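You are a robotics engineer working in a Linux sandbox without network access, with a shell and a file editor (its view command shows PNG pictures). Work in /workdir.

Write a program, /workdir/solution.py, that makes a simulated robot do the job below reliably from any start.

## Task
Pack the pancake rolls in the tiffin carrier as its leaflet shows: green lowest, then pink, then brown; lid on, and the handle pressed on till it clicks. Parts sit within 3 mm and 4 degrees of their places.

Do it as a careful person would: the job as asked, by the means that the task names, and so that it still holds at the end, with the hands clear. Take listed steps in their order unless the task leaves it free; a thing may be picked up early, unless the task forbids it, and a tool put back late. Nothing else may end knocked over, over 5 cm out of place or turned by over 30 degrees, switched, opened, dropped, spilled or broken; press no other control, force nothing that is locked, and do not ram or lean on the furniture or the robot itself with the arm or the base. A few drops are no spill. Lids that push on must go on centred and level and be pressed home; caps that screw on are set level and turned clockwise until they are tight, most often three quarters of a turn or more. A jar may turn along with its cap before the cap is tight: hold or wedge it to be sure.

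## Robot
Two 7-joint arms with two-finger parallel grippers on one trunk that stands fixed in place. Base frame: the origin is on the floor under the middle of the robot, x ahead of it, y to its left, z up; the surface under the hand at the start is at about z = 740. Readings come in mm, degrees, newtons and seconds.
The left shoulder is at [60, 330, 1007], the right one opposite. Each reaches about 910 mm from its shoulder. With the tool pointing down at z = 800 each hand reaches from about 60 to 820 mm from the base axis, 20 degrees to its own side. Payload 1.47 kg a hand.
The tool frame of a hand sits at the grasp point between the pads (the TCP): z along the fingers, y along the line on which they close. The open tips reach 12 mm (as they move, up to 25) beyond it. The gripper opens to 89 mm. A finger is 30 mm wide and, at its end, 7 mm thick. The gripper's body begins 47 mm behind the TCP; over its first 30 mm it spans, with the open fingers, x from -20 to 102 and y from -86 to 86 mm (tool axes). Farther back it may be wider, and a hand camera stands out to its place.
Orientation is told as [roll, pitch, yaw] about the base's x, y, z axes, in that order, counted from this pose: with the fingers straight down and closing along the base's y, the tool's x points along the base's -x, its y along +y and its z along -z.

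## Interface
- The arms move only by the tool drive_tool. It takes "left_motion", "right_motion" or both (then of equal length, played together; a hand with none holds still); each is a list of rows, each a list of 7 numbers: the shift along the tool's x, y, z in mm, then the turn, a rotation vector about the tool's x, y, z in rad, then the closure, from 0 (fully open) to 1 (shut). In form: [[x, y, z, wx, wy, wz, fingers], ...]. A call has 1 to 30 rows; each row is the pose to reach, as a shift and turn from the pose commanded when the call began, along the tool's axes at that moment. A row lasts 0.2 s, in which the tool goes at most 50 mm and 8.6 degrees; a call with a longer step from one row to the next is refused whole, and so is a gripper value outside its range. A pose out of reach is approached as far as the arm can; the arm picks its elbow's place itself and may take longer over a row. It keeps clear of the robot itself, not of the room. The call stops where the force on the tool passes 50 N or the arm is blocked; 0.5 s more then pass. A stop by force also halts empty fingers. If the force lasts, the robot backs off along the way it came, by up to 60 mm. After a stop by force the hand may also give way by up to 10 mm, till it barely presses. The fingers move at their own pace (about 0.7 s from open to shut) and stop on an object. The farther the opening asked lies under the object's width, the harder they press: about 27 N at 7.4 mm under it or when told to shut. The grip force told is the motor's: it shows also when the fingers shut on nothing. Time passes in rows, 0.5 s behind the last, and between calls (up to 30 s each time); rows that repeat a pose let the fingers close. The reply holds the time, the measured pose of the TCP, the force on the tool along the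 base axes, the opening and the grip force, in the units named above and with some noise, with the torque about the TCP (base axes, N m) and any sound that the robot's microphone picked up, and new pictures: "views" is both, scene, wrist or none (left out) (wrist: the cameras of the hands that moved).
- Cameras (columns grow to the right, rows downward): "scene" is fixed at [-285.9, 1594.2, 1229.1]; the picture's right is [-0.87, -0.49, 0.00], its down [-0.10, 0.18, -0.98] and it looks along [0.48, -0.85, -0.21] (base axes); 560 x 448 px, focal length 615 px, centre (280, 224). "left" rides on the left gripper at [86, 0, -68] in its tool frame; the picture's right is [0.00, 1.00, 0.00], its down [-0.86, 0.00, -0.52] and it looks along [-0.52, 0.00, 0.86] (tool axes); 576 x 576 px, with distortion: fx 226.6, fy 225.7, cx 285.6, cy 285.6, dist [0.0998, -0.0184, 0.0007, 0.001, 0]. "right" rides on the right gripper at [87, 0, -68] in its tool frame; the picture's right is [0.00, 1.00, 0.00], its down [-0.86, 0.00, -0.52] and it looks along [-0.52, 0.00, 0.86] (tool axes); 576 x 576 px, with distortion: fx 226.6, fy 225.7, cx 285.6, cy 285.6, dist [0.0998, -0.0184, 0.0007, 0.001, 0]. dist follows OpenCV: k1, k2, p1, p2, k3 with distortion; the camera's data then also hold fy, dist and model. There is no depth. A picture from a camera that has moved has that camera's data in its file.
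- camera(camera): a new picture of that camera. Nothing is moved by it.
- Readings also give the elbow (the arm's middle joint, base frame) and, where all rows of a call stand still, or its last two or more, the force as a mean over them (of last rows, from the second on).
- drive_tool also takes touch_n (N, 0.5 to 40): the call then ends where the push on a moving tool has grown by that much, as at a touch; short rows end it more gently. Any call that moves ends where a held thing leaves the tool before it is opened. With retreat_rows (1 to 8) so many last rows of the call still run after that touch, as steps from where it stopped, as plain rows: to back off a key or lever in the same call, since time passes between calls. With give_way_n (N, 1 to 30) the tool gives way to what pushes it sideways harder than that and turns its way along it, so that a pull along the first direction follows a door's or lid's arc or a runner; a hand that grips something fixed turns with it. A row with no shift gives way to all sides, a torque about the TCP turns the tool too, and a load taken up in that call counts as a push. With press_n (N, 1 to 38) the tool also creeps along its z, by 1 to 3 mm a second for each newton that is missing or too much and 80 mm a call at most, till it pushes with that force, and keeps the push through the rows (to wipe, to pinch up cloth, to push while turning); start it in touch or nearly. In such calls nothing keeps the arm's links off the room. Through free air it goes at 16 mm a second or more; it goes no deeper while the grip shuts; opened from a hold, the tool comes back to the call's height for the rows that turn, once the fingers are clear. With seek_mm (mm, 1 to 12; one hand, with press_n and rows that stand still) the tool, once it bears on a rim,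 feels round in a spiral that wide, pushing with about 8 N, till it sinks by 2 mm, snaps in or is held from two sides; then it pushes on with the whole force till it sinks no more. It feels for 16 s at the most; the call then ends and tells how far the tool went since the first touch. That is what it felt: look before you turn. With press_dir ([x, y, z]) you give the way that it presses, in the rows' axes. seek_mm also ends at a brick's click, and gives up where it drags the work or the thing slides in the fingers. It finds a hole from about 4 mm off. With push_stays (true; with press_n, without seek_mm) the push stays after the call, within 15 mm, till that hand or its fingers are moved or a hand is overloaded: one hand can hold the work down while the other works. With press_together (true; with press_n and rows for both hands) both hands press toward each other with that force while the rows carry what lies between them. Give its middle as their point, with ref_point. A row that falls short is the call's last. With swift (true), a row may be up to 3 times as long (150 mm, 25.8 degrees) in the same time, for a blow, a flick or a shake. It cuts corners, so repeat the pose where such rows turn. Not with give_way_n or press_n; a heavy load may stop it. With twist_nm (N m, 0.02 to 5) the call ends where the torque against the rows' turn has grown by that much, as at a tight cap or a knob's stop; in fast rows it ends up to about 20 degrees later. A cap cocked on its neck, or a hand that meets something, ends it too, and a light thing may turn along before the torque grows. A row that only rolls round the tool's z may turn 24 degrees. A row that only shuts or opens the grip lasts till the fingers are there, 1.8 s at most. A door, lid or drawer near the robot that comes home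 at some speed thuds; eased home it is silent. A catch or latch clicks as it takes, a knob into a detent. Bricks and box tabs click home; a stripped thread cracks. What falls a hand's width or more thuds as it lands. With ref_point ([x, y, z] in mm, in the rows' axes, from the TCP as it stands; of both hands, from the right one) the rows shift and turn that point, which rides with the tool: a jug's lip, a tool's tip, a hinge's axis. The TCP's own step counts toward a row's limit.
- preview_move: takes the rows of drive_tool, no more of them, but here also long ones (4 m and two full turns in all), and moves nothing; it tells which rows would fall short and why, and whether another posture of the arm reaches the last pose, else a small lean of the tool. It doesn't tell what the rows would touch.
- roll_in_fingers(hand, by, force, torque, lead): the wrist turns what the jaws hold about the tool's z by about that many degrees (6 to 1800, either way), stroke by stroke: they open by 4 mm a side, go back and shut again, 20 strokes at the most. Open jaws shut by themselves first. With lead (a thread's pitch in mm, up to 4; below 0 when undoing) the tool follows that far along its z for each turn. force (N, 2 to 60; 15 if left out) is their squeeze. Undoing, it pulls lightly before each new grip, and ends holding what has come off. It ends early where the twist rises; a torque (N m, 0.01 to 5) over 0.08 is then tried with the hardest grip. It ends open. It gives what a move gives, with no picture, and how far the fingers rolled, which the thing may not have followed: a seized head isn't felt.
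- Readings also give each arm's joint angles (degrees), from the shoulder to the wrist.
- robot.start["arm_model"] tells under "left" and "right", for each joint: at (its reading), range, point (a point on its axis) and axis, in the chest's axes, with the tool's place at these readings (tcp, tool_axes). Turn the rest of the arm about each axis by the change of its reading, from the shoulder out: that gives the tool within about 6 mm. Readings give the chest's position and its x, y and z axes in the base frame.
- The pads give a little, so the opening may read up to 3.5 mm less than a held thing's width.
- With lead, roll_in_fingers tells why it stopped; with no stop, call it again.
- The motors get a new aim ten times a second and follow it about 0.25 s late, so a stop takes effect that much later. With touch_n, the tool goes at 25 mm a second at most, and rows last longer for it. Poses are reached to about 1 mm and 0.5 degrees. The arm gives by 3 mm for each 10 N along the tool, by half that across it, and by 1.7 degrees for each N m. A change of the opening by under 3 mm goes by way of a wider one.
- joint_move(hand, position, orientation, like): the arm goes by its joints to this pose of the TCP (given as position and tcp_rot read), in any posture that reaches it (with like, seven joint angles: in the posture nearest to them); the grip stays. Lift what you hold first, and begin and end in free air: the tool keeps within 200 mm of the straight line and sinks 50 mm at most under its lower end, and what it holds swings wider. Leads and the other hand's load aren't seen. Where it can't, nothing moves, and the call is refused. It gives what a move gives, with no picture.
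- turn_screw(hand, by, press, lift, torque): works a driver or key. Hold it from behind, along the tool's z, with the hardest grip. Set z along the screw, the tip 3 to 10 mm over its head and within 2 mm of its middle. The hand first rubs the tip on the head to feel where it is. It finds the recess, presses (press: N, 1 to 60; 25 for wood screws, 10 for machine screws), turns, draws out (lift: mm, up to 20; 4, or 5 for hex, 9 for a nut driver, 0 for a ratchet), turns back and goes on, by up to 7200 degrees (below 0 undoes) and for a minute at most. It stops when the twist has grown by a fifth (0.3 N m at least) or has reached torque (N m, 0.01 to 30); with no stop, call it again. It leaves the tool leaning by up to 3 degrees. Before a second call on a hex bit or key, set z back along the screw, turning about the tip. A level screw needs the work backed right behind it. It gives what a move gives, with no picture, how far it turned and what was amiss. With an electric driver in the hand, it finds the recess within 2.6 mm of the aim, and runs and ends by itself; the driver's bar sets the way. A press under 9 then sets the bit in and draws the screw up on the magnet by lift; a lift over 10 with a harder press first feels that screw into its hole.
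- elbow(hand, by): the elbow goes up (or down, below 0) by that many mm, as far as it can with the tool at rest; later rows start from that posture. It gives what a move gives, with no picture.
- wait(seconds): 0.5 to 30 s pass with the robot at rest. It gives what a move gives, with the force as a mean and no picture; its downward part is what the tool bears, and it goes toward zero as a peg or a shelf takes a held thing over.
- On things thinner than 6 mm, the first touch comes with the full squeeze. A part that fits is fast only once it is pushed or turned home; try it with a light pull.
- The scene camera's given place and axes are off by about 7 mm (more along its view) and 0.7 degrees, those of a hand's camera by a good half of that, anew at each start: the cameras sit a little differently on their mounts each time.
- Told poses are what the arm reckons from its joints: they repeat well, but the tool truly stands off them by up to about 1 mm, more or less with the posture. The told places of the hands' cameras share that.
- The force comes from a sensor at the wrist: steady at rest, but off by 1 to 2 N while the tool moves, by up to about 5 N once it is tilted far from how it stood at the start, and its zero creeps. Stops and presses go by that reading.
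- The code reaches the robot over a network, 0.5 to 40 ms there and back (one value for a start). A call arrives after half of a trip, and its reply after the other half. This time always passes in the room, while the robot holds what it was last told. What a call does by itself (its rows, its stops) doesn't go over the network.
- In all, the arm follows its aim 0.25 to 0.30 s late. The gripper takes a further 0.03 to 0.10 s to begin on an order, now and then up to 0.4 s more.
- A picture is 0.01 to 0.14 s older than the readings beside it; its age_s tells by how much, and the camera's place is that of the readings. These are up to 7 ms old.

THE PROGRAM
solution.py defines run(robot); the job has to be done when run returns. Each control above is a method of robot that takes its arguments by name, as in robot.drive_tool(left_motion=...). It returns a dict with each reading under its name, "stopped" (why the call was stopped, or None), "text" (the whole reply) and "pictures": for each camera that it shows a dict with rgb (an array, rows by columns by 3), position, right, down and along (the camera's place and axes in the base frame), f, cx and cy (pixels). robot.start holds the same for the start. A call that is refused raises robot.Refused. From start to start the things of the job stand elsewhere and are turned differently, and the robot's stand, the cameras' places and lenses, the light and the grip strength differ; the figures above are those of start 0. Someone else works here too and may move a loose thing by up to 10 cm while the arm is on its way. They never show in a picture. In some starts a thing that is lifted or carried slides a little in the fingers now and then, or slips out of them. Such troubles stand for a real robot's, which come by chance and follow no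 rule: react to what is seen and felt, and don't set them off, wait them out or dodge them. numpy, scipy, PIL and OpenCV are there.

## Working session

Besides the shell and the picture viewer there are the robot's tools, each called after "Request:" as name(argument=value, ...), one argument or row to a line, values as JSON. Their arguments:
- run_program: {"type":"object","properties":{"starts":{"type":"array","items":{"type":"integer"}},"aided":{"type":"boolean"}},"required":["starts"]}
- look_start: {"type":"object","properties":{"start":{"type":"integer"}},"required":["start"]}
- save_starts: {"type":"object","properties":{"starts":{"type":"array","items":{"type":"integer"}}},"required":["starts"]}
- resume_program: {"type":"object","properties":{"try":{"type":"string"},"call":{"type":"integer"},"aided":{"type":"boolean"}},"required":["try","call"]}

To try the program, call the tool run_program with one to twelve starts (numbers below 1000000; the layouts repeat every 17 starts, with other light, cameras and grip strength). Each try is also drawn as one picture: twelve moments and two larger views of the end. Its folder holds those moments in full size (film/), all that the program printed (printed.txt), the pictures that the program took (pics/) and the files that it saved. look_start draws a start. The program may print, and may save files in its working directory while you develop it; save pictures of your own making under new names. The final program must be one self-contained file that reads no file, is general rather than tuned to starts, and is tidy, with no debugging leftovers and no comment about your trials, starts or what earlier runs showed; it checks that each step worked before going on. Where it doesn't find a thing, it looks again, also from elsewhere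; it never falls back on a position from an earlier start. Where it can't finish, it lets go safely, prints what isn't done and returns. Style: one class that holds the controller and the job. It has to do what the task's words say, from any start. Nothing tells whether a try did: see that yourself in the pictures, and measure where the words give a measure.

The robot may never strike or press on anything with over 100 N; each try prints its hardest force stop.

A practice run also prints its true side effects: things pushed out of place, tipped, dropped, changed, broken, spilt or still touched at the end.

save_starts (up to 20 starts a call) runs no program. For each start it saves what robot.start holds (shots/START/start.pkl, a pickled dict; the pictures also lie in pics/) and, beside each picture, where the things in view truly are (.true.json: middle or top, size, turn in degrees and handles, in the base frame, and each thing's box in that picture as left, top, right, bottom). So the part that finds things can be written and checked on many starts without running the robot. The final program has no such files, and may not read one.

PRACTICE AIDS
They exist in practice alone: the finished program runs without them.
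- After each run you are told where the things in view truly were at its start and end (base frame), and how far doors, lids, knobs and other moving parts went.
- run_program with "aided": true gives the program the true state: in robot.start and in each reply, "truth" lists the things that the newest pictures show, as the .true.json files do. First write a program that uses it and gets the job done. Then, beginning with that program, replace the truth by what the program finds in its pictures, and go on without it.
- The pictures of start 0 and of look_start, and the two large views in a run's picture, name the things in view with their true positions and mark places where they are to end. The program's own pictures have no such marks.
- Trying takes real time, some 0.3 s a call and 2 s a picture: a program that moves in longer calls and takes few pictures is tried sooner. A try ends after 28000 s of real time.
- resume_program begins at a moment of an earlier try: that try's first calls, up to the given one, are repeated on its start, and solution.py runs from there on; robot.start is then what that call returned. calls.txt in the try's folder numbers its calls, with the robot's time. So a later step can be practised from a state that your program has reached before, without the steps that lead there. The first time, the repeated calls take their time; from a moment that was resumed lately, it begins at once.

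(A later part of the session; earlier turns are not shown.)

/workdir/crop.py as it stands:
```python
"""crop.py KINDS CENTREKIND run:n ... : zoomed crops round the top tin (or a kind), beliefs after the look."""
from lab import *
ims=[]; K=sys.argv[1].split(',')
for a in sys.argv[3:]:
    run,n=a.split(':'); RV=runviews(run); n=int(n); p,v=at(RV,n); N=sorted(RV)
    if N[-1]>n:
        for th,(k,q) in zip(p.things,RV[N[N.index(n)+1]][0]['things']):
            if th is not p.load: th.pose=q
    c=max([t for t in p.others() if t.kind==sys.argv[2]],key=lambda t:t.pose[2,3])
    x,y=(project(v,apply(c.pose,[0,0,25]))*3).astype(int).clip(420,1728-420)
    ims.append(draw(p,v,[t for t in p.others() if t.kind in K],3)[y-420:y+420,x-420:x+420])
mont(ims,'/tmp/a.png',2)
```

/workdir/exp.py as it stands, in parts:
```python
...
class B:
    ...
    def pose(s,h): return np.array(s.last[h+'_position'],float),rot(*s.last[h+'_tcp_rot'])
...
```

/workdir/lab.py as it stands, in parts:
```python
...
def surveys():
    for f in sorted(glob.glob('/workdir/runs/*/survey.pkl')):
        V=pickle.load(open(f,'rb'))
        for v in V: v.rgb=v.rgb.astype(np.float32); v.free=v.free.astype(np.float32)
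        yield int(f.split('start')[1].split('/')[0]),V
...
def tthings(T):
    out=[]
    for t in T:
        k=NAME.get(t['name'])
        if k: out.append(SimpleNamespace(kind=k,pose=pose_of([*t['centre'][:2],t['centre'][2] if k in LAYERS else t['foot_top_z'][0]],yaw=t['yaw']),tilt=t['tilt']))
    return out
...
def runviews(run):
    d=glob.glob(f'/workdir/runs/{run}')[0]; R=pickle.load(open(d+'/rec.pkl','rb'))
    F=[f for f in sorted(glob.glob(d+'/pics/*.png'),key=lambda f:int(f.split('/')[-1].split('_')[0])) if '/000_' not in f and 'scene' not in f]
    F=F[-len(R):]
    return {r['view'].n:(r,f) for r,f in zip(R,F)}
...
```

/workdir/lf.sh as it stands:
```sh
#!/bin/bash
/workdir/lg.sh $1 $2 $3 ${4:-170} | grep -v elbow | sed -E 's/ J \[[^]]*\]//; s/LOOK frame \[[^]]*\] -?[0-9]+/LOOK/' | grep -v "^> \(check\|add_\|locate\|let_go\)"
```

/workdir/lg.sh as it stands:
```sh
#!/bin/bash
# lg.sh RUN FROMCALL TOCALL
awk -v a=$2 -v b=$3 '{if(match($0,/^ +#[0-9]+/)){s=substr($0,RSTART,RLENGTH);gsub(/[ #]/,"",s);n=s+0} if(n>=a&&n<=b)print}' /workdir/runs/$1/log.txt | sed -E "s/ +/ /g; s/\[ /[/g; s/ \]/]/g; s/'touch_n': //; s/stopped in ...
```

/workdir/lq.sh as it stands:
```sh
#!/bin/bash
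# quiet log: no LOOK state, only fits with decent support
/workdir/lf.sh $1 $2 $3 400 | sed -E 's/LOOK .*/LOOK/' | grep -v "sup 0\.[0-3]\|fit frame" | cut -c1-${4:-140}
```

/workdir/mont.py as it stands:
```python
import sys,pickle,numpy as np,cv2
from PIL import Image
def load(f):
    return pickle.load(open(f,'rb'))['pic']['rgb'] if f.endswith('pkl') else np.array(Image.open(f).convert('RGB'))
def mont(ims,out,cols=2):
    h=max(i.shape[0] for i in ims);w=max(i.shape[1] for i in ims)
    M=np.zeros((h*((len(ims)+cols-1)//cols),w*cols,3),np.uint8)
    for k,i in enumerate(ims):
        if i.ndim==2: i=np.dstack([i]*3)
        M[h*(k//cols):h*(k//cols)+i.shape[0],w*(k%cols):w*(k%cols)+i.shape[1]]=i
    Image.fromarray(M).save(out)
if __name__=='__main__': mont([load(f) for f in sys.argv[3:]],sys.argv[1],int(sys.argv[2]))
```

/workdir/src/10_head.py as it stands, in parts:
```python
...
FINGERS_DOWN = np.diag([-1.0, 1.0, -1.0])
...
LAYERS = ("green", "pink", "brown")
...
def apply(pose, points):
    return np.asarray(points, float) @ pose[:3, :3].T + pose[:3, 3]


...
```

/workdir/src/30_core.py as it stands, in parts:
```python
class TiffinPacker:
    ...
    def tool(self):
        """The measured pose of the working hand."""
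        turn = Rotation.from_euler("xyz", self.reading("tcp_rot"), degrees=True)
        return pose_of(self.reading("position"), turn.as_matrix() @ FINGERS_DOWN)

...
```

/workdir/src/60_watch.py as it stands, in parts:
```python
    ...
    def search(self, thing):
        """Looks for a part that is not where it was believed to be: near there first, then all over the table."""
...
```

```bash
cd /workdir; ./lf.sh 042_start43 95 233 200 | grep -v "fit frame" | awk '!(/ [lr] 3 \[/ && c++%4)' | head -150
```

```text
 #95 LOOK ti(-1.3,0.6,767|0,0)
 fit tin [95] sup 0.88 [679.8 55.5 746] -18.6 moved 0.5 0.1 err [0.8 0.5 1.5] yaw 0.4 tilt 0.1/0
> pick_up green right [386 -157 773.4 88.7 -15 25]
 #96 t175 l 13 [340.1 360 1046.7] [0.2 0.2 179.9] F [0.2 -0.3 -0.7] w 16.0 0.1 
 #97 t177 r 9 [373.2 -259.6 1000.2] [-8.5 13.8 -132.1] F [1.6 -1 -0.4] w 35.5 0.0 
 #99 t180 r 6 [396.1 -193 970.5] [-15.3 22.7 -102.7] F [2.8 -1.1 -0.2] w 35.5 0.0 
 #101 t182 r 2 [399.1 -182.6 965.2] [-16.5 24.2 -98.2] F [2.7 -1.4 -0.7] w 35.5 0.1 
 #102 t187 r 4 {3} [398.7 -183.3 871.9] [-16.5 24.2 -98.3] F [2.4 -1.4 -0.7] w 35.5 0.0 
 #104 t190 r 3 {3} [399.3 -182.8 825.8] [-16.5 24.2 -98.3] F [2.9 -1.3 -0.6] w 35.5 0.0 
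 #105 LOOK ti(-1.3,0.6,767|0,0)
 fit green [105] sup 0.88 [380.6 -153.9 752] -91.2 moved 0.3 0.1 err [-1.4 0.1 -0] yaw -0.2 tilt 0.0/0
 #106 t194 r 13 {3} [386.4 -157.5 773.5] [-16.9 23.9 -98] F [2.2 -1.3 -0.4] w 35.5 0.0 ['TOUCH13']
 #107 t196 r 10 [386.5 -157.5 773.6] [-16.9 23.9 -98] F [2.3 -1 -0.7] w 25.0 1.9 ['stopped in row 5 (right hand): the held thing left the tool; the commanded pose is now
 #108 t198 r 10 [386.6 -157.5 773.6] [-16.9 23.9 -98] F [2.8 -1.2 -0.6] w 25.0 1.5 
 #109 t200 r 6 [386 -157.1 823.4] [-16.3 24.1 -97.8] F [3.2 -1.3 -1.4] w 25.0 1.8 
> lay_roll -1 
 #110 LOOK ti(-1.3,0.6,767|0,0)
 fit green [110] sup 0.54 [380.4 -153.1 801.3] -91.0 moved 0.9 0.0 err [0.4 -0.1 -0.7] yaw 1.0 tilt 0.2/1
 fit green [110] sup 0.54 [380.4 -153.1 801.3] -91.0 moved 0.9 0.0 err [0.4 -0.1 -0.7] yaw 1.0 tilt 0.2/1
 #111 t204 r 15 [610.9 15.8 973.8] [-16.7 24 -115.7] F [2.9 -1.5 -1.3] w 25.0 1.6 
 #112 LOOK ti(-1.3,0.6,767|0,0)
 fit tin [112] sup 0.76 [678.2 56.1 744.7] -18.8 moved 2.1 0.2 err [-0.8 1.1 0.2] yaw 0.2 tilt 0.1/0
 #114 t206 r 3 [654.5 60.1 966.3] [-16.7 24 -115.7] F [2.8 -1.5 -1.1] w 25.0 1.3 
 #116 t214 r 7 {3} [653.7 60.3 832.8] [-16.6 24.1 -115.7] F [3 -1.7 -0.8] w 25.0 1.2 
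 #117 LOOK ti(-1.3,0.6,767|0,0) gr(-33.2,1.3,811|0,1)
 fit green [117] sup 0.62 [649.3 65.5 811.1] -108.8 moved 0.6 0.0 err [0.3 -0.5 0.1] yaw 0.2 tilt 0.1/1
 fit green [117] sup 0.62 [649.3 65.5 811.1] -108.8 moved 0.6 0.0 err [0.3 -0.5 0.1] yaw 0.2 tilt 0.1/1
 fit tin [117, 112] sup 0.77 [678.9 55.5 744.1] -18.7 moved 1.1 0.1 err [-0.2 0.5 -0.4] yaw 0.3 tilt 0.0/0
 #118 t218 r 13 {2} [645.5 62.9 789.4] [-16.3 24.1 -115.6] F [3.1 -1.4 -1.2] w 25.0 2.0 
 #119 t220 r 5 [645.5 63.2 789.9] [-16.4 24.1 -115.6] F [2.3 -0.7 0.6] w 29.1 0.0 
 #120 t221 r 5 [648.9 44 824.6] [-16.3 24.1 -115.7] F [3 -1.5 -0.9] w 29.4 0.0 
 #121 t223 r 6 [638.5 17.7 972.7] [-16.3 24.1 -115.7] F [3 -1.6 -0.9] w 29.4 0.1 
 #122 LOOK gr(-43.3,-0.1,761|0,0) ti(-1.3,0.6,767|0,0)
 fit tin [122] sup 0.74 [678.6 55.7 744.4] -18.8 moved 0.5 0.1 err [-0.4 0.7 -0.1] yaw 0.2 tilt 0.1/0
 fit green [122] sup 0.89 [637.9 68.8 760.2] -109.0 moved 1.2 0.3 err [-1.1 0.8 -0.8] yaw 0.0 tilt 0.0/0
 misfit green 0.31 [-42.7 -0.6 15.7]
> pick_up green right [510.4 -294.7 777.3 -96.5 15 25]
 #123 t228 r 10 [597.3 -89.4 970.4] [-4.2 25.2 -172.8] F [1.5 -0.4 -0.3] w 35.5 0.1 
 #125 t230 r 4 [580.7 -132.2 969.8] [0.9 24.9 164.5] F [0.6 0 -0.3] w 35.5 0.1 
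 #127 t233 r 5 [560.2 -185.9 966.9] [6.6 25 136.1] F [-1.4 0.8 0.3] w 35.5 0.1 
 #129 t237 r 9 [526.6 -271.3 965.3] [16.4 23.8 90.1] F [-1.3 0.7 -0.1] w 35.5 0.0 
 #131 t244 r 7 {3} [526.8 -271.3 829.7] [16.8 24.4 90.7] F [-1.7 1.1 0.2] w 35.5 0.0 
 #132 LOOK gr(-43.3,-0.1,761|0,0) ti(-1.3,0.6,767|0,0)
 fit green [132] sup 0.86 [504.5 -297.7 755.9] -97.2 moved 0.4 0.7 err [-0.5 0.3 -0.1] yaw -0.2 tilt 0.0/0
 #133 t247 r 14 {3} [511.1 -294.9 777.4] [16.4 23.8 89.6] F [-1.2 1.2 0.7] w 35.5 0.2 
 #134 t250 r 10 [511 -295 777.6] [16.4 23.7 89.6] F [-1.2 0.9 0.2] w 27.2 0.0 ['stopped in row 10 (right hand): the held thing left the tool; the commanded pose is now th
 #135 t252 r 10 [511.2 -295 777.8] [16.4 23.8 89.6] F [-1.7 0.9 0.4] w 25.3 0.3 
 #136 t253 r 1 [511.2 -295 777.8] [16.4 23.8 89.6] F [-1.7 1 0.4] w 25.3 0.8 
 #137 t254 r 1 [511.2 -295 777.8] [16.4 23.8 89.6] F [-1.7 1.1 0.3] w 25.3 0.1 
 #138 t255 r 1 [511.2 -295 777.8] [16.4 23.8 89.6] F [-1.5 1.2 0.2] w 25.3 0.3 
 #139 t256 r 5 [511.2 -295 777.9] [16.4 23.8 89.6] F [-1.6 1.1 0.2] w 35.8 0.0 
 #140 t258 r 10 [511 -295 778.1] [16.4 23.8 89.6] F [-1.9 1.2 0.1] w 24.0 0.7 ['stopped in row 4 (right hand): the held thing left the tool; the commanded pose is now the
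 #141 t261 r 10 [511 -295 778.1] [16.4 23.8 89.6] F [-2.1 1.1 0.4] w 23.7 1.0 
 #142 t262 r 6 [510.7 -295.3 827.9] [16.3 23.7 89.6] F [-1.8 0.9 -0.7] w 23.7 0.1 
> lay_roll 1 
 #143 LOOK gr(-43.3,-0.1,761|0,0) ti(-1.3,0.6,767|0,0)
 #144 t263 r 1 [510.7 -295.4 827.7] [16.4 23.8 89.6] F [-1.7 0.9 -0.7] w 23.7 0.7 
 #145 t264 r 1 [510.7 -295.4 827.7] [16.4 23.8 89.6] F [-1.7 0.9 -0.6] w 23.7 0.3 
 #146 t265 r 1 [510.7 -295.4 827.7] [16.4 23.8 89.6] F [-1.7 1.1 -0.6] w 23.7 0.5 
 fit green [143] sup 0.46 [504.6 -298.5 804.4] -97.3 moved 2.0 0.0 err [0.6 -0.5 0.4] yaw -0.3 tilt 0.3/4
 fit green [143] sup 0.25 [504.5 -298.3 806.3] -97.3 moved 0.5 0.0 err [0.5 -0.3 2.3] yaw -0.3 tilt 0.3/4
 #147 t270 r 21 [653.5 -108.8 972.7] [17 23.5 -152.7] F [0.2 0.2 -0.4] w 23.7 0.5 
 #149 t273 r 8 [716.4 -30.1 975.1] [16.5 23.9 -102] F [2.6 -1.2 -1.4] w 23.7 0.7 
 #150 LOOK gr(-43.3,-0.1,761|0,0) ti(-1.3,0.6,767|0,0)
 fit tin [150] sup 0.78 [678.9 55.6 744.4] -18.7 moved 0.4 0.0 err [-0 0.6 -0.1] yaw 0.3 tilt 0.0/0
 #152 t276 r 4 [700.5 44.3 967.6] [16.5 23.9 -101.6] F [2.6 -1.1 -1.3] w 23.7 0.3 
 #153 t282 r 7 {3} [700.4 43.7 834.1] [16.5 24 -101.6] F [2.8 -1.4 -1.2] w 23.7 0.7 
 #154 LOOK gr(-43.3,-0.1,761|0,0) ti(-1.3,0.6,767|0,0) gr(28.1,1.2,809|1,4)
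 #155 t283 r 1 [700.5 43.7 834.1] [16.5 24 -101.6] F [2.7 -1.3 -1] w 23.7 0.5 
 #156 t284 r 1 [700.5 43.7 834.1] [16.5 24 -101.6] F [2.8 -1.1 -0.9] w 23.7 0.6 
 #157 t284 r 1 [700.5 43.7 834.1] [16.5 24 -101.6] F [2.7 -1.1 -0.9] w 23.7 0.6 
 fit green [154] sup 0.34 [707.3 46.3 810.2] 71.5 moved 0.7 0.0 err [0.3 0.3 1.2] yaw -0.5 tilt 0.1/4
 fit green [154] sup 0.32 [707.4 46.3 810.4] 71.5 moved 0.7 0.0 err [0.4 0.3 1.4] yaw -0.5 tilt 0.1/4
 fit tin [154, 150] sup 0.77 [678.8 55.4 744.1] -18.7 moved 0.4 0.1 err [-0.2 0.4 -0.4] yaw 0.3 tilt 0.1/0
 #158 t289 r 14 {2} [710.1 40.8 789] [16 23.7 -102.3] F [2.9 -1.1 -0.7] w 23.7 0.5 
 #159 t291 r 5 [710.2 40.5 789.5] [16 23.7 -102.3] F [3.3 -2 0.6] w 29.4 0.1 
 #160 t292 r 5 [695.3 26.9 824.2] [16 23.8 -102.3] F [2.7 -1.1 -0.8] w 29.4 0.0 
 #161 t294 r 7 [685.9 -0.5 972.7] [16.1 23.9 -102.3] F [2.3 -1.3 -0.9] w 29.4 0.1 
 #162 LOOK gr(37.9,0.4,761|0,1) gr(-44.6,0.5,761|0,0) ti(-2.2,0.3,767|0,0)
 fit tin [162] sup 0.81 [677.5 55.6 744.2] -18.8 moved 1.3 0.1 err [-0.5 0.6 -0.3] yaw 0.2 tilt 0.0/0
 fit green [162] sup 0.90 [636.8 69.6 760.3] -109.6 moved 1.4 0.7 err [-1.2 0.6 -0.7] yaw -0.6 tilt 0.0/0
 misfit green 0.33 [-43 0.1 16]
 fit green [162] sup 0.76 [713.6 42.7 760.1] 71.3 moved 5.0 0.0 err [-2.4 0.7 -0.9] yaw 0.3 tilt 0.0/1
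 misfit green 1.24 [38.3 -0.6 15.8]
> ease_roll green 1 
 #163 t296 r 2 [681.9 24.8 963.3] [15.9 18.4 -103.3] F [2.1 -0.8 -0.5] w 21.8 0.2 
 #164 t302 r 6 {3} [681.8 25.2 850.6] [15.8 18.4 -103.9] F [1.9 -0.7 -0.2] w 21.8 0.1 
 #165 LOOK gr(37.9,0.4,761|0,1) gr(-44.6,0.5,761|0,0) ti(-2.2,0.3,767|0,0)
 #166 t306 r 21 {2.5} [702.1 38.7 797.2] [15.9 18.4 -103.4] F [2.3 -1.1 0.3] w 21.8 0.1 
 #170 t311 r 3 [702.3 38.1 795.6] [15.9 18.3 -103.4] F [1.5 -1.4 0.9] w 21.8 0.4 
 #174 t316 r 3 [701.5 37.5 793.6] [15.9 18.7 -103.4] F [2.6 -0.9 1.4] w 21.8 0.4 
 #178 t321 r 8 [704.3 39 790.8] [15.6 18.3 -103.5] F [0.8 -0.9 3.2] w 22.4 1.5 
 #179 t324 r 9 [682.5 23.8 849.4] [16 18.6 -103.3] F [1.3 -1.1 -0.5] w 21.8 0.0 
 #180 t326 r 6 [681.3 -7.8 972.4] [16.2 18.6 -103.6] F [1.8 -0.8 -0.6] w 21.8 0.0 
 #181 LOOK gr(35.8,-2.5,761|-2,1) gr(-44.6,0.5,761|0,0) ti(-2.5,1.2,767|0,0)
 fit tin [181] sup 0.82 [677.4 56.6 744.3] -18.8 moved 1.0 0.0 err [-0.6 0.6 -0.2] yaw 0.2 tilt 0.0/0
 fit green [181] sup 0.94 [636.8 70.7 760.4] -109.9 moved 1.1 0.3 err [-1.2 1.7 -0.6] yaw -0.9 tilt 0.0/0
 misfit green 0.35 [-43 0.2 16.1]
 fit green [181] sup 0.75 [711.4 41.9 760.1] 69.7 moved 2.3 1.7 err [-1.6 1.9 -0.9] yaw 0.7 tilt 0.0/1
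 misfit green 1.96 [36.9 -3 15.8]
> ease_roll green 1 
 #182 t331 r 16 [341.1 -360.3 1046.9] [0 -0.1 -179.8] F [0.4 -0.2 -0.3] w 21.8 0.1 
 #183 t334 l 13 [658.5 58.1 969.3] [13.8 8.9 -112.9] F [0.4 -0.2 -0.2] w 22.1 0.0 
 #185 t336 l 2 [682.6 33.9 962] [15.4 10 -107.9] F [-0.2 0 -0.7] w 22.1 0.1 
 #186 t341 l 6 {3} [683.1 35.1 852.6] [15.3 9.3 -107.8] F [0.1 -0.7 -0.3] w 22.1 0.1 
 #187 LOOK gr(35.8,-2.5,761|-2,1) gr(-44.6,0.5,761|0,0) ti(-2.5,1.2,767|0,0)
 #188 t346 l 21 {2.5} [700.6 39.7 795.5] [15 9.7 -107.4] F [0.2 -0.2 -0.5] w 22.1 0.1 
 #189 t347 l 3 [700.6 39.7 795.8] [15 9.7 -107.4] F [0.1 -0.2 -0.4] w 22.1 0.0 
 #193 t352 l 3 [700.7 40 793] [15.1 9.7 -107.4] F [0.4 -0.4 1.1] w 22.1 0.4 
 #196 t357 l 11 [706.5 40.2 791.6] [15 9.7 -105.8] F [-0.4 -0.2 -0.2] w 22.4 0.3 
 #197 t359 l 9 [683.3 35 851.9] [15.1 9.5 -108] F [0.2 -0.1 -0.4] w 22.1 0.1 
 #198 t361 l 7 [671.3 -20.3 969.9] [15.1 9.6 -108] F [0.2 -0.4 -0.3] w 22.1 0.1 
 #199 LOOK gr(37.0,0.0,761|-2,1) gr(-44.6,0.5,761|0,0) ti(-2.5,1.2,767|0,0)
 fit tin [199] sup 0.88 [678.4 55.8 745.5] -18.8 moved 1.8 0.0 err [0.4 -0.2 1] yaw 0.2 tilt 0.0/0
 fit green [199] sup 0.94 [637.9 69.7 760.5] -108.1 moved 1.5 1.8 err [-0.1 0.7 -0.5] yaw 0.9 tilt 0.0/0
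 misfit green 0.29 [-42.9 0.1 15]
 fit green [199] sup 0.93 [715 42 760.1] 69.8 moved 3.6 0.1 err [0 -0 -0.9] yaw 0.8 tilt 0.0/1
 misfit green 1.05 [39.1 -1.3 14.6]
> ease_roll green 1 
 #201 t365 l 4 [582.5 80 991.3] [11.2 7.4 -127.5] F [-0.1 -0.3 -0.4] w 22.1 0.1 
 #203 t367 l 2 [539.3 131 1000.9] [8.9 5.9 -137.5] F [0 -0.5 -0.6] w 22.1 0.1 
 #205 t372 l 10 [339.8 361.1 1047.3] [0.2 0 179.8] F [0.1 -0.3 -0.5] w 22.1 0.1 
 #206 t374 r 9 [551 -143.3 997] [4.3 18.4 -136.7] F [1.4 -0.5 -0.9] w 21.8 0.0 
 #208 t377 r 7 [688.8 1.5 962.3] [8 31 -106.2] F [3.2 -1.2 -1] w 21.8 0.1 
 #209 t383 r 6 {3} [689 1.1 848.2] [8.4 30.6 -106] F [3 -1.5 -0.7] w 21.8 0.0 
 #210 LOOK gr(37.0,0.0,761|-2,1) gr(-44.6,0.5,761|0,0) ti(-2.5,1.2,767|0,0)
 #211 t388 r 22 {2.5} [705 29.2 797.4] [8.4 30.6 -106] F [2.8 -1.5 -0.5] w 21.8 0.1 
 #213 t390 r 3 [704.7 28.9 796.7] [8.4 30.6 -106] F [3 -1.5 0] w 21.8 0.5 
 #217 t395 r 3 [704.4 28.9 794.6] [8.4 30.6 -106] F [3.3 -1.6 -0.8] w 22.1 0.5 
 #221 t400 r 3 [704.4 29.2 792.4] [8.4 30.6 -106] F [3 -1.8 -0.7] w 22.1 0.9 
 #224 t404 r 7 [708.6 28.4 790] [8.3 30.6 -104.6] F [2.8 -2 -0.3] w 22.4 1.5 
 #225 t406 r 9 [689.1 1.9 847.4] [7.9 30.5 -105.7] F [3 -1.5 -0.5] w 21.8 0.1 
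 #226 t408 r 7 [658.6 1.5 968.5] [0.2 20.5 -110] F [2.3 -0.7 -0.6] w 21.8 0.0 
 #227 LOOK gr(36.5,-13.9,761|-4,1) gr(-44.6,0.5,761|0,0) ti(-2.5,1.2,767|0,0)
 fit tin [227] sup 0.76 [677.3 56.8 744.9] -18.9 moved 1.6 0.1 err [-0.7 0.8 0.4] yaw 0.1 tilt 0.1/0
 fit green [227] sup 0.91 [636.8 70.6 760.6] -109.0 moved 1.4 0.9 err [-1.2 1.6 -0.4] yaw -0.0 tilt 0.0/0
 misfit green 0.27 [-42.8 -0 15.7]
 fit green [227] sup 0.78 [708.4 31.3 760.1] 67.8 moved 12.5 2.0 err [-1.6 2.3 -0.9] yaw 0.8 tilt 0.0/1
 misfit green 4.89 [37.6 -14 15.2]
> search green 
 #229 LOOK gr(36.5,-13.9,761|-4,1) gr(-44.6,0.5,761|0,0) ti(-2.5,1.2,767|0,0)
 fit green [229] sup 0.82 [708.1 29.9 760.9] -112.2 moved 0.6 7.8 err [-1.9 0.9 -0.1] yaw 0.8 tilt 0.0/1
 #230 t412 r 5 [598.6 -83.5 968.2] [0.1 20.4 -110] F [2.2 -1.2 -0.9] w 21.8 0.1 
 #231 LOOK gr(36.5,-13.9,761|-4,1) gr(-44.6,0.5,761|0,0) ti(-2.5,1.2,767|0,0)
 fit green [229, 231] sup 0.65 [708.4 30.5 759.6] -111.3 moved 1.4 5.5 
 fit green [229, 231] sup 0.68 [708.4 30.6 759.6] -111.3 moved 1.5 5.1 
> move_aside green 
> stroke green 
!! move_aside LookupError('no hand can take the green')
 #232 t428 r 14 [340.2 -359.4 1048] [0.2 0.2 180] F [0.1 0 -0.3] w 21.8 0.1 
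```

```bash
cd /workdir; export OMP_NUM_THREADS=1 OPENBLAS_NUM_THREADS=1; python crop.py tin,green tin 042_start43:162 042_start43:181 042_start43:199 042_start43:227; for f in runs/031*/log.txt runs/042*/log.txt; do c=$(grep -c '^> ease_roll' $f); [ $c -gt 0 ] && echo $f $c; done
```

```text
runs/031_start17/log.txt 3
runs/031_start18/log.txt 7
runs/031_start24/log.txt 2
runs/031_start27/log.txt 2
runs/031_start29/log.txt 2
runs/031_start30/log.txt 7
runs/031_start32/log.txt 2
runs/031_start33/log.txt 2
runs/042_start35/log.txt 2
runs/042_start36/log.txt 3
runs/042_start39/log.txt 2
runs/042_start40/log.txt 1
runs/042_start43/log.txt 3
runs/042_start45/log.txt 3
runs/042_start47/log.txt 7
runs/042_start49/log.txt 2
runs/042_start50/log.txt 8
```

View /tmp/a.png

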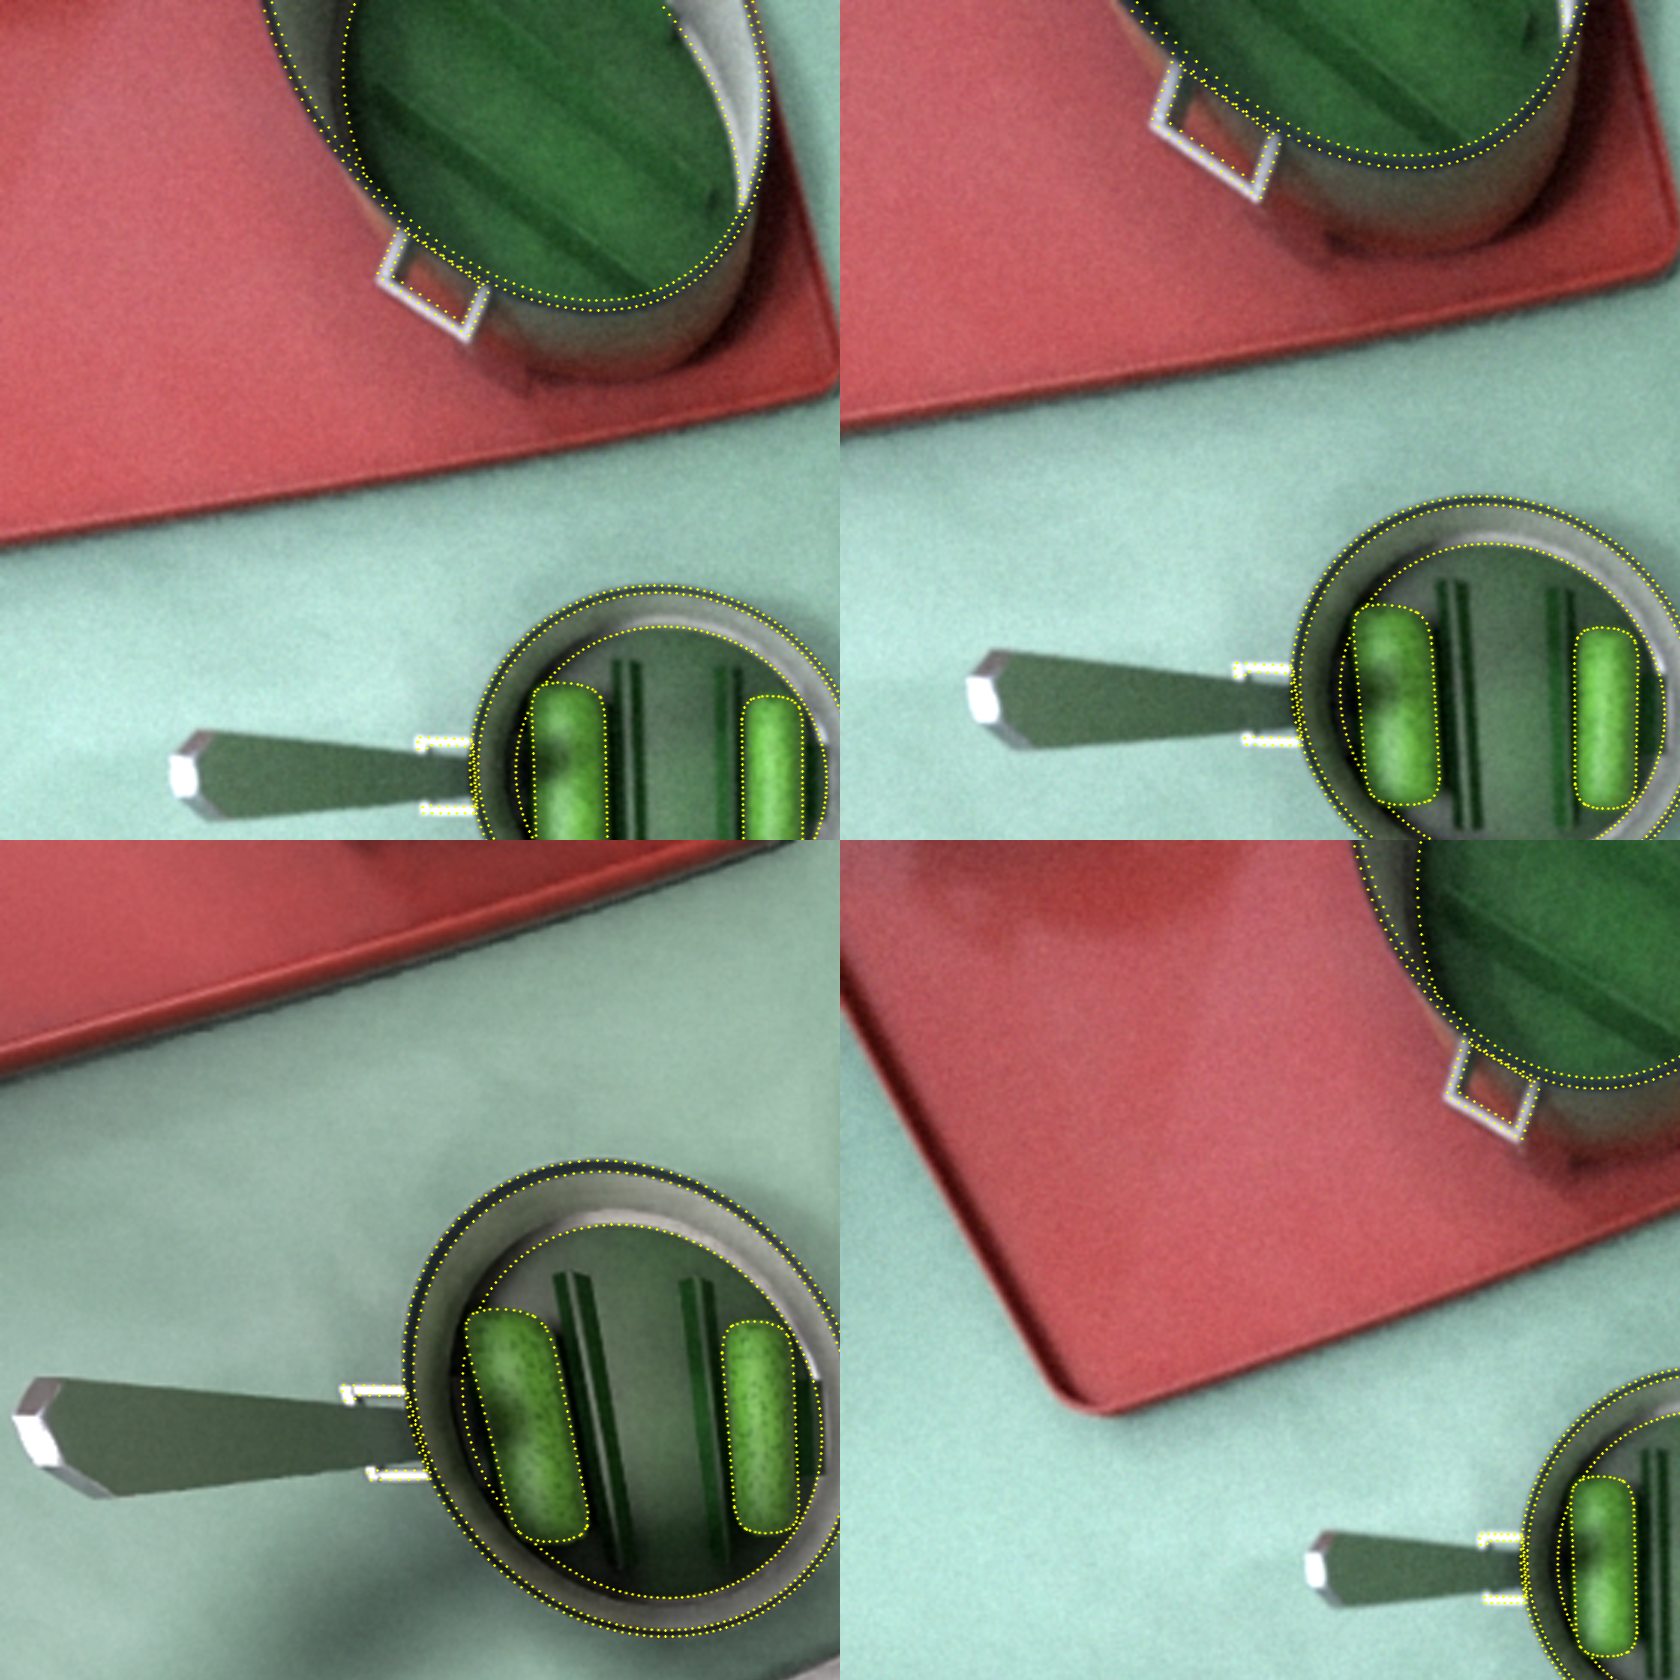

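```bash
cd /workdir; export OMP_NUM_THREADS=1 OPENBLAS_NUM_THREADS=1; cat > t15.py <<'EOF'
from lab import *
import re,os
def rel(raw,kind,xy):
    T=tthings(raw); r=[t for t in T if t.kind==kind]
    if not r: return None
    r=min(r,key=lambda t:norm(t.pose[:2,3]-xy))
    tin=max([t for t in T if t.kind=='tin' and norm(t.pose[:2,3]-xy)<70],key=lambda t:t.pose[2,3])
    return r.pose,tin.pose
def off(r,tin,tool):
    q=apply(inv(tin),r[:3,3]); bed=round(q[0]/42); sx=bed or np.sign(tin[:3,0]@tool[:3,1]); sy=np.sign(tin[:3,1]@tool[:3,0])
    return np.array([(q[0]-42*bed)*sx,q[1]*sy]),bed
rows=[]
for d in sorted(glob.glob('/workdir/runs/'+sys.argv[1])):
    run=os.path.basename(d); R=pickle.load(open(d+'/rec.pkl','rb')); N=[r['view'].n for r in R]; ev=None; looks=[]
    for line in open(d+'/log.txt'):
        if line.startswith(('> lay_roll','> ease_roll')): ev=line.split()[1][:4]; looks=[]
        elif line.startswith('!!'): ev=None
        elif 'LOOK' in line: looks.append(int(re.search(r'#(\d+)',line)[1]))
        elif line.startswith('> add_rolls') and ev:
            i=N.index(looks[-1]); a,b,c=R[i],R[i+1],R[min(i+2,len(R)-1)]; tool=a['view'].tool
            tip=tool[:3,3]+tool[:3,2]*(23 if ev=='lay_' else 90)
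            k=a['load'] if ev=='lay_' else min((j for j,(kk,q) in enumerate(a['things']) if kk in LAYERS and q is not None),key=lambda j:norm(a['things'][j][1][:3,3]-tip))
            kind=a['things'][k][0]; t1=rel(b['truth'],kind,tip[:2]); t0=rel(a['truth'],kind,tip[:2])
            btin=lambda r:max([q for kk,q in r['things'] if kk=='tin' and q is not None and norm(q[:2,3]-tip[:2])<70],key=lambda q:q[2,3])
            az,lean,tilt=Rotation.from_matrix(tool[:3,:3]@FINGERS_DOWN).as_euler('ZXY',degrees=True)
            if t1 and t0 and c['things'][k][1] is not None:
                o,bed=off(*t1,tool)
                rows.append(dict(run=run,n=N[i],ev=ev,kind=kind,hand=a['view'].hand,bed=abs(bed),lean=round(abs(lean)),tilt=round(tilt),t0=off(*t0,tool)[0],m0=off(a['things'][k][1],btin(a),tool)[0],t1=o,m1=off(c['things'][k][1],btin(c),tool)[0]))
            ev=None
pickle.dump(rows,open('/tmp/rows.pkl','wb'))
for bed in (1,0):
  for kind in LAYERS:
    S=[r for r in rows if r['ev']=='lay_' and r['bed']==bed and r['kind']==kind]
    T=np.array([r['t1'] for r in S]); M=np.array([r['m1'] for r in S])
    print(bed,kind,len(S),'true',T.mean(0),T.std(0),'meas',M.mean(0),M.std(0),'err sd',(M-T).std(0),'true norms',np.sort(norm(T,axis=1))[-4:],'meas',np.sort(norm(M,axis=1))[-4:])
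for r in rows:
    if r['ev']=='ease': print(r['run'],r['n'],r['kind'],r['hand'][0],r['bed'],r['lean'],r['tilt'],'true',r['t0'].round(1),'->',r['t1'].round(1),' meas',r['m0'].round(1),'->',r['m1'].round(1))
EOF
python t15.py '042*'
```

```text
1 green 24 true [-0.7  -0.24] [1.28 0.51] meas [-0.54 -0.59] [1.34 0.6 ] err sd [0.63 0.5 ] true norms [2.03 2.24 2.95 3.01] meas [2.33 2.4  2.55 3.71]
1 pink 22 true [-0.2  -0.34] [1.02 0.87] meas [ 0.09 -0.69] [1.27 0.69] err sd [0.72 0.49] true norms [1.58 2.   2.1  3.16] meas [1.78 2.15 2.62 3.91]
1 brown 20 true [-0.6   0.35] [0.81 1.06] meas [-0.53 -0.07] [0.71 0.85] err sd [0.72 0.58] true norms [2.26 2.34 2.36 2.81] meas [1.64 1.71 2.34 2.49]
0 green 11 true [0.33 0.44] [1.   0.99] meas [0.25 0.21] [0.9  0.97] err sd [0.76 0.48] true norms [1.41 2.   2.   2.24] meas [1.37 1.48 1.67 2.24]
0 pink 11 true [ 0.1  -0.08] [0.68 0.66] meas [ 0.11 -0.27] [1.05 0.55] err sd [0.66 0.47] true norms [1.   1.41 1.41 1.41] meas [1.1  1.62 2.17 2.28]
0 brown 10 true [-0.11  0.3 ] [0.95 0.45] meas [0.23 0.25] [0.76 0.68] err sd [0.39 0.51] true norms [1.   1.   1.41 2.24] meas [1.1  1.33 1.43 1.78]
042_start35 402 brown l 1 15 0 true [-1.9 -0.5] -> [-1.  -1.6]  meas [-1.  -0.4] -> [-1.  -2.1]
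042_start35 425 brown l 1 15 0 true [-1.  -1.6] -> [-1.  -1.6]  meas [-1.  -2.1] -> [-0.8 -1.6]
042_start36 492 green l 0 0 0 true [-0.4  2. ] -> [ 0.2 -1. ]  meas [-1.5  1.6] -> [ 0.1 -1.8]
042_start36 506 green l 1 15 19 true [ 0.6 -1.1] -> [-0.2  0. ]  meas [ 1.2 -1.8] -> [ 0.5 -0.7]
042_start36 704 brown l 1 15 0 true [-0.8  2.2] -> [-0.  1.]  meas [-1.9  1.6] -> [-1.4  0.8]
042_start39 152 green l 1 15 19 true [-2.9  0. ] -> [-0.9 -0.9]  meas [-2.3  0. ] -> [-1.4 -1. ]
042_start39 285 pink l 0 0 0 true [ 1.  -0.1] -> [1.1 0.9]  meas [ 2.3 -0.2] -> [1.9 0.5]
042_start40 260 pink l 1 18 19 true [ 1.1 -0.7] -> [-1.   0.1]  meas [ 3.7 -1.3] -> [-0.3 -0.3]
042_start43 165 green r 1 15 19 true [-1.8  0.1] -> [-3.7 -3.7]  meas [-3.7 -0.6] -> [-5.1 -3. ]
042_start43 187 green l 1 15 10 true [-3.7 -3.7] -> [-2.5 -1.2]  meas [-5.1 -3. ] -> [-2.9 -1.3]
042_start45 212 green l 1 15 19 true [-2. -1.] -> [ 0. -0.]  meas [-2.  -1.5] -> [-0.5 -1.1]
042_start45 343 pink l 1 15 19 true [ 0. -2.] -> [-1. -0.]  meas [ 0.4 -2.1] -> [-1.  -0.5]
042_start45 362 pink l 1 15 19 true [-1. -0.] -> [ 1. -1.]  meas [-1.  -0.5] -> [ 1.6 -1.2]
042_start47 306 pink l 0 0 0 true [ 0.1 -1. ] -> [ 0.1 -1. ]  meas [ 1.2 -1.8] -> [ 1.1 -1.9]
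042_start47 313 pink l 0 0 0 true [ 0.1 -1. ] -> [-1.  -0.1]  meas [ 1.1 -1.9] -> [-0.8 -0.4]
042_start47 328 pink l 1 15 -22 true [-0.  -1.2] -> [ 0.  -0.2]  meas [ 0.7 -2. ] -> [ 0.7 -1. ]
042_start47 346 pink l 0 0 0 true [-1.  -0.1] -> [ 0. -0.]  meas [-0.7 -0.5] -> [-0.3 -0.7]
042_start47 359 pink l 0 0 0 true [ 0. -0.] -> [-1.  -0.1]  meas [-0.3 -0.7] -> [-1.3 -1. ]
042_start47 380 pink r 1 15 19 true [1.  0.3] -> [-1.   1.1]  meas [ 2.2 -0.8] -> [-0.1  0.5]
042_start47 502 brown r 1 15 0 true [-0.8 -2.1] -> [ 0.1 -0.1]  meas [-0.3 -2.3] -> [ 0.3 -0.3]
042_start49 206 green l 0 0 0 true [-2. -1.] -> [-0. -1.]  meas [-0.2 -1.7] -> [ 0.4 -1.2]
042_start49 301 pink l 1 15 19 true [-3. -1.] -> [-3. -0.]  meas [-2.3 -1.3] -> [-1.9 -0.5]
042_start50 123 green l 1 7 31 true [-3.   0.4] -> [ 1.  -0.5]  meas [-2.4  0.1] -> [ 0.4 -0.2]
042_start50 159 green l 1 15 19 true [-2.  -0.4] -> [-2.  -1.4]  meas [-2.1  0.6] -> [-2.3 -0.4]
042_start50 177 green l 1 15 19 true [-2.  -1.4] -> [-2.  -1.4]  meas [-2.3 -0.4] -> [-2.  -0.6]
042_start50 212 green l 1 15 19 true [-2.  -1.4] -> [-2.   0.6]  meas [-2. -1.] -> [-2.4  0.4]
042_start50 229 green l 0 7 19 true [1. 1.] -> [ 0.1 -2. ]  meas [1.1 2. ] -> [ 0.3 -1.8]
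042_start50 244 green l 1 7 31 true [-2.  -0.4] -> [-1.  -1.4]  meas [-2.5  0.4] -> [-1.3 -1.4]
042_start50 258 green l 0 7 10 true [ 0.1 -2. ] -> [1. 0.]  meas [ 0.9 -2.1] -> [ 1.2 -1.1]
042_start50 406 pink r 1 7 31 true [-1.9  0.9] -> [-0.  -1.2]  meas [-2.3  0.7] -> [-0.7 -1.4]
```

```bash
cd /workdir; ./lq.sh 042_start38 226 256 175 | head -50; echo ......; ./lq.sh 042_start40 318 348 175 | head -48; echo .....; ./lq.sh 042_start40 421 426 220; echo ....; ./lq.sh 042_start47 471 479 220
```

```text
 #227 t446 r 3 [537.3 -303.9 965.2] [-16.4 24 173] F [0 0 -0.6] w 35.6 0.1 
 #228 t449 r 2 {3} [537.8 -304.3 920.2] [-16.4 24 172.9] F [0 0.5 -0.4] w 35.6 0.0 
 #230 t454 r 5 {3} [538 -303.4 830] [-16.7 24.4 172.9] F [0 0 -0.4] w 35.6 0.1 
 #231 LOOK
 fit pink [231] sup 0.93 [566.6 -284.7 756.4] 179.9 moved 1.0 0.1 err [-1.4 -0.7 0.4] yaw -0.1 tilt 0.0/0
 #232 t457 r 13 {3} [562.8 -290.5 777.4] [-16.4 24 173] F [0.2 0.4 -0.3] w 35.6 0.0 
 #233 t460 r 10 [562.7 -290.5 777.6] [-16.5 24 173] F [0.1 0.6 -0.5] w 24.8 0.1 ['stopped in row 8 (right hand): the held thing left the tool; the commanded pose is now the me
 #234 t462 r 10 [562.8 -290.5 777.7] [-16.5 24 173] F [0 0.7 -0.4] w 24.8 0.7 
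 #235 t463 r 1 [562.8 -290.5 777.7] [-16.5 24 173] F [-0.1 0.6 -0.5] w 24.8 0.3 
 #236 t464 r 1 [562.8 -290.5 777.7] [-16.5 24 173] F [-0.1 0.6 -0.5] w 24.8 0.0 
 #237 t465 r 1 [562.8 -290.5 777.7] [-16.5 24 173] F [0.1 0.5 -0.4] w 24.8 0.0 
 #238 t466 r 5 [562.8 -290.5 777.6] [-16.5 24 173] F [-0.1 0.4 -0.6] w 35.6 0.0 
 #239 t469 r 10 [562.8 -290.5 777.6] [-16.5 24 173] F [0 0.2 -0.6] w 23.9 0.8 
 #240 t470 r 1 [562.8 -290.5 777.6] [-16.5 24 173] F [-0.1 0.2 -0.5] w 23.9 0.6 
 #241 t471 r 1 [562.8 -290.5 777.6] [-16.5 24 173] F [0 0.2 -0.6] w 23.9 0.2 
 #242 t472 r 1 [562.8 -290.5 777.6] [-16.5 24 173] F [-0.2 0.3 -0.6] w 23.9 0.6 
 #243 t473 r 6 [562.8 -290.8 827.2] [-16.5 24 173] F [0.3 0.2 -0.7] w 23.6 0.1 
> lay_roll -1 
 #244 LOOK
 #245 t474 r 1 [562.9 -290.7 827.2] [-16.5 24 173] F [0.2 0.3 -0.5] w 23.6 0.0 
 #246 t475 r 1 [562.8 -290.7 827.1] [-16.5 24 173] F [0.2 0.3 -0.4] w 23.6 0.0 
 #247 t476 r 1 [562.9 -290.7 827.2] [-16.5 24 173] F [0.1 0.3 -0.5] w 23.6 0.0 
> search pink 
 #248 t478 r 8 [508.8 -284.7 986.9] [-0.2 20.1 179.6] F [0.2 -0.1 -0.5] w 23.6 0.1 
 #249 LOOK
 fit pink [249] sup 0.91 [564.1 -282.9 756.1] -178.6 moved 1.7 1.4 err [-0.9 -0.9 0.1] yaw -1.6 tilt 0.0/1
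 #251 t481 r 4 [416 -252.2 967.9] [0 20.3 179.7] F [-0.2 -0.2 -0.3] w 23.6 0.0 
 #252 LOOK
 fit pink [249, 252] sup 0.89 [563.6 -282.9 757.3] -177.5 moved 1.3 1.1 
> stroke pink 
!! check_load RuntimeError('the pink has left the hand')
 #254 t486 r 13 [597.6 119.1 967.3] [0.1 20.1 179.7] F [0.2 0.2 -0.4] w 23.6 0.0 
 #255 LOOK
 fit tin [255] sup 0.89 [654.1 118.6 789.7] -90.2 moved 1.5 0.3 err [-0.9 -0.4 0.2] yaw -0.2 tilt 0.0/0
> pick_up pink right [560.6 -288.8 777.4 2.5 -15 25]
 #256 t492 r 6 [569.4 -75.9 966.3] [-7.4 22.4 178.3] F [0.1 0 -0.5] w 35.6 0.0 
......
 #318 LOOK
 fit pink [318] sup 0.89 [626.6 -105.9 756.4] -63.1 moved 0.8 1.4 err [0.6 -0.9 0.4] yaw -1.1 tilt 0.0/0
 #319 t574 r 15 {3} [624.2 -101.9 777.4] [0.1 10 116.7] F [0.4 -0.3 0.3] w 35.5 0.0 
 #320 t575 r 10 [624.3 -102 776.6] [0.1 10 116.6] F [0.5 -0.4 0.5] w 24.8 0.5 ['stopped in row 4 (right hand): the held thing left the tool; the commanded pose is now the meas
 #321 t578 r 10 [624.2 -101.8 776.6] [0.1 10 116.7] F [0.2 -0.4 0.3] w 24.8 1.2 
 #322 t580 r 6 [624.7 -102.3 827.4] [0.1 10 116.7] F [0.3 0 -0.4] w 24.8 0.3 
> lay_roll 0 
 #323 LOOK
 #324 t580 r 1 [624.7 -102.5 827.1] [0.1 10 116.7] F [0.2 -0.3 -0.1] w 24.8 0.5 
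 #325 t581 r 1 [624.7 -102.5 827.2] [0.1 10 116.7] F [0.2 -0.2 -0.1] w 24.8 0.4 
 #326 t582 r 1 [624.7 -102.5 827.2] [0.1 10 116.7] F [0.2 -0.5 -0.1] w 24.8 0.6 
 fit pink [323] sup 0.68 [625.8 -104.7 805.6] -63.3 moved 1.4 0.0 err [-0.2 0.3 -0.4] yaw 0.7 tilt 0.1/1
 fit pink [323] sup 0.63 [625.9 -104.8 805.6] -63.3 moved 1.2 0.0 err [-0.1 0.2 -0.4] yaw 0.7 tilt 0.1/1
 #327 t585 r 11 [534.4 -79.4 968.9] [0.1 10.3 167.2] F [0.3 -0.3 0.1] w 24.3 0.1 ['heard: thud']
 #329 t587 r 4 [483.6 -64.9 970.3] [-0.1 10 -164.6] F [0.7 -0.2 0.1] w 24.3 0.1 
 #331 t591 r 11 [354.7 -32.6 974.9] [-0.2 9.9 -92.5] F [0.3 -0.6 0.4] w 24.3 0.0 
 #332 LOOK
 fit tin [332] sup 0.82 [448.7 40.3 790.3] -2.7 moved 0.5 0.0 err [-0.3 -0.7 0.8] yaw 0.3 tilt 0.0/0
 #333 t592 r 1 [378.4 -14.5 972.7] [-0.3 9.9 -92.5] F [0.6 -0.2 -0.1] w 24.3 0.0 
 #335 t595 r 4 [448.5 37.4 966.1] [-0.2 9.9 -92.6] F [0.4 -0.3 0.5] w 24.3 0.1 
 #336 t599 r 5 {3} [449.2 37.4 878.1] [0.2 10.1 -92.5] F [0.5 -0.4 0.3] w 24.3 0.0 
 #337 LOOK
 #338 t600 r 1 [449.2 37.6 878.3] [0.2 10.2 -92.5] F [0.5 -0.3 0.2] w 24.3 0.0 
 #339 t600 r 1 [449.2 37.5 878.3] [0.2 10.2 -92.5] F [0.4 -0.3 0.5] w 24.3 0.1 
 #340 t601 r 1 [449.2 37.5 878.3] [0.2 10.2 -92.5] F [0.4 -0.2 0.3] w 24.3 0.0 
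> search pink 
 #341 t603 r 6 [446.1 -17 986.3] [0.1 20.1 -92.8] F [0.5 -0.3 0.5] w 24.3 0.2 
 #342 LOOK
 fit pink [342] sup 0.87 [523.3 -114.7 756] 179.7 moved 4.2 0.3 err [0.3 -4.7 -0] yaw 9.7 tilt 0.0/180
 #344 t607 r 6 [521 -172.1 968.2] [0.1 20.1 -92.7] F [0.5 0 0.3] w 24.3 0.0 
 #345 LOOK
 fit pink [342, 345] sup 0.92 [523.2 -111 755.5] 170.7 moved 3.7 9.0 
> stroke pink 
!! check_load RuntimeError('the pink has left the hand')
 #347 t610 r 6 [445.9 -16.9 968.2] [0.1 20 -92.7] F [0.6 -0.4 0.4] w 24.3 0.1 
 #348 LOOK
 fit tin [348] sup 0.82 [449.1 40.5 790.5] -2.7 moved 0.5 0.0 err [0.1 -0.6 1] yaw 0.3 tilt 0.0/0
 fit pink [348] sup 0.95 [491.1 38.9 806.8] 87.8 moved 0.4 0.1 err [0.1 -1.1 0.8] yaw -0.2 tilt 0.0/0
 misfit pink 0.11 [42 0.3 16.3]
 fit pink [348] sup 0.95 [407.4 42.6 805.5] 86.6 moved 0.4 0.1 err [-0.6 -0.4 -0.5] yaw -0.4 tilt 0.0/0
 misfit pink 0.18 [-41.8 0.2 15]
> pick_up pink right [519.4 -110.4 777.8 -9.3 0 10]
.....
 #422 t748 l 2 [404.1 73.7 970.3] [10.6 13.3 90.1] F [0.4 -0.2 -0.2] w 24.8 1.3 
 #424 t750 l 2 [424.6 46.7 966.6] [15.4 9.4 90.6] F [-0.2 -0.6 0.2] w 24.8 1.6 ['stopped in row 2 (left hand): the held thing left the tool; the commanded pose is now the measured one']
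!! lay_roll RuntimeError('the hand was stopped on its way')
> lay_roll -1 
 #425 LOOK
 fit brown [425] sup 0.62 [419 44.5 944] 88.0 moved 1.4 0.0 err [-0 1.5 -0] yaw -0.0 tilt 0.3/4
 fit brown [425] sup 0.62 [419 44.5 944] 88.0 moved 1.4 0.0 err [-0 1.5 0] yaw -0.0 tilt 0.3/4
 #426 t752 l 6 [541.7 99.2 979.7] [0 20.1 87.9] F [0 -0.4 0.2] w 24.3 1.0 
....
 #471 t838 r 10 [618.9 -365.9 777.3] [15.2 9.6 -112.7] F [0 -0.5 -0.4] w 25.2 1.5 
 #472 t840 r 6 [618.3 -366.1 826.8] [15.2 9.6 -112.7] F [-0.1 -1 -1.3] w 25.2 1.0 
> lay_roll 1 
 #473 LOOK
 fit brown [473] sup 0.68 [625.1 -364.8 804.9] -115.3 moved 0.9 0.0 err [0.1 -1.8 -1.1] yaw -0.3 tilt 0.1/0
 fit brown [473] sup 0.68 [625.1 -364.8 804.9] -115.3 moved 0.9 0.0 err [0.1 -1.8 -1.1] yaw -0.3 tilt 0.1/0
 #474 t844 r 9 [534.1 -224 971] [10.1 13.3 -138] F [-0.3 -0.5 -1.7] w 25.2 1.4 
 #476 t846 r 3 [479.7 -137.8 973.1] [7.2 15.1 -153.8] F [-0.2 -0.7 -1.4] w 24.8 1.0 ['stopped in row 3 (right hand): the held thing left the tool; the commanded pose is now the measured one']
!! locate_carrier RuntimeError('the hand was stopped on its way')
> lay_roll 1 
 #477 LOOK
 fit brown [477] sup 0.61 [487.7 -136.6 950.1] -155.0 moved 1.9 0.0 err [1.7 0.4 2.1] yaw -0.0 tilt 9.5/5
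 fit brown [477] sup 0.61 [487.7 -136.6 950.1] -155.0 moved 1.9 0.0 err [1.7 0.4 2.1] yaw -0.0 tilt 9.5/5
 #479 t849 r 3 [399.6 -88.5 977.2] [4.7 22.5 -164.5] F [-0.7 -0.3 -1.1] w 24.8 1.5 
```

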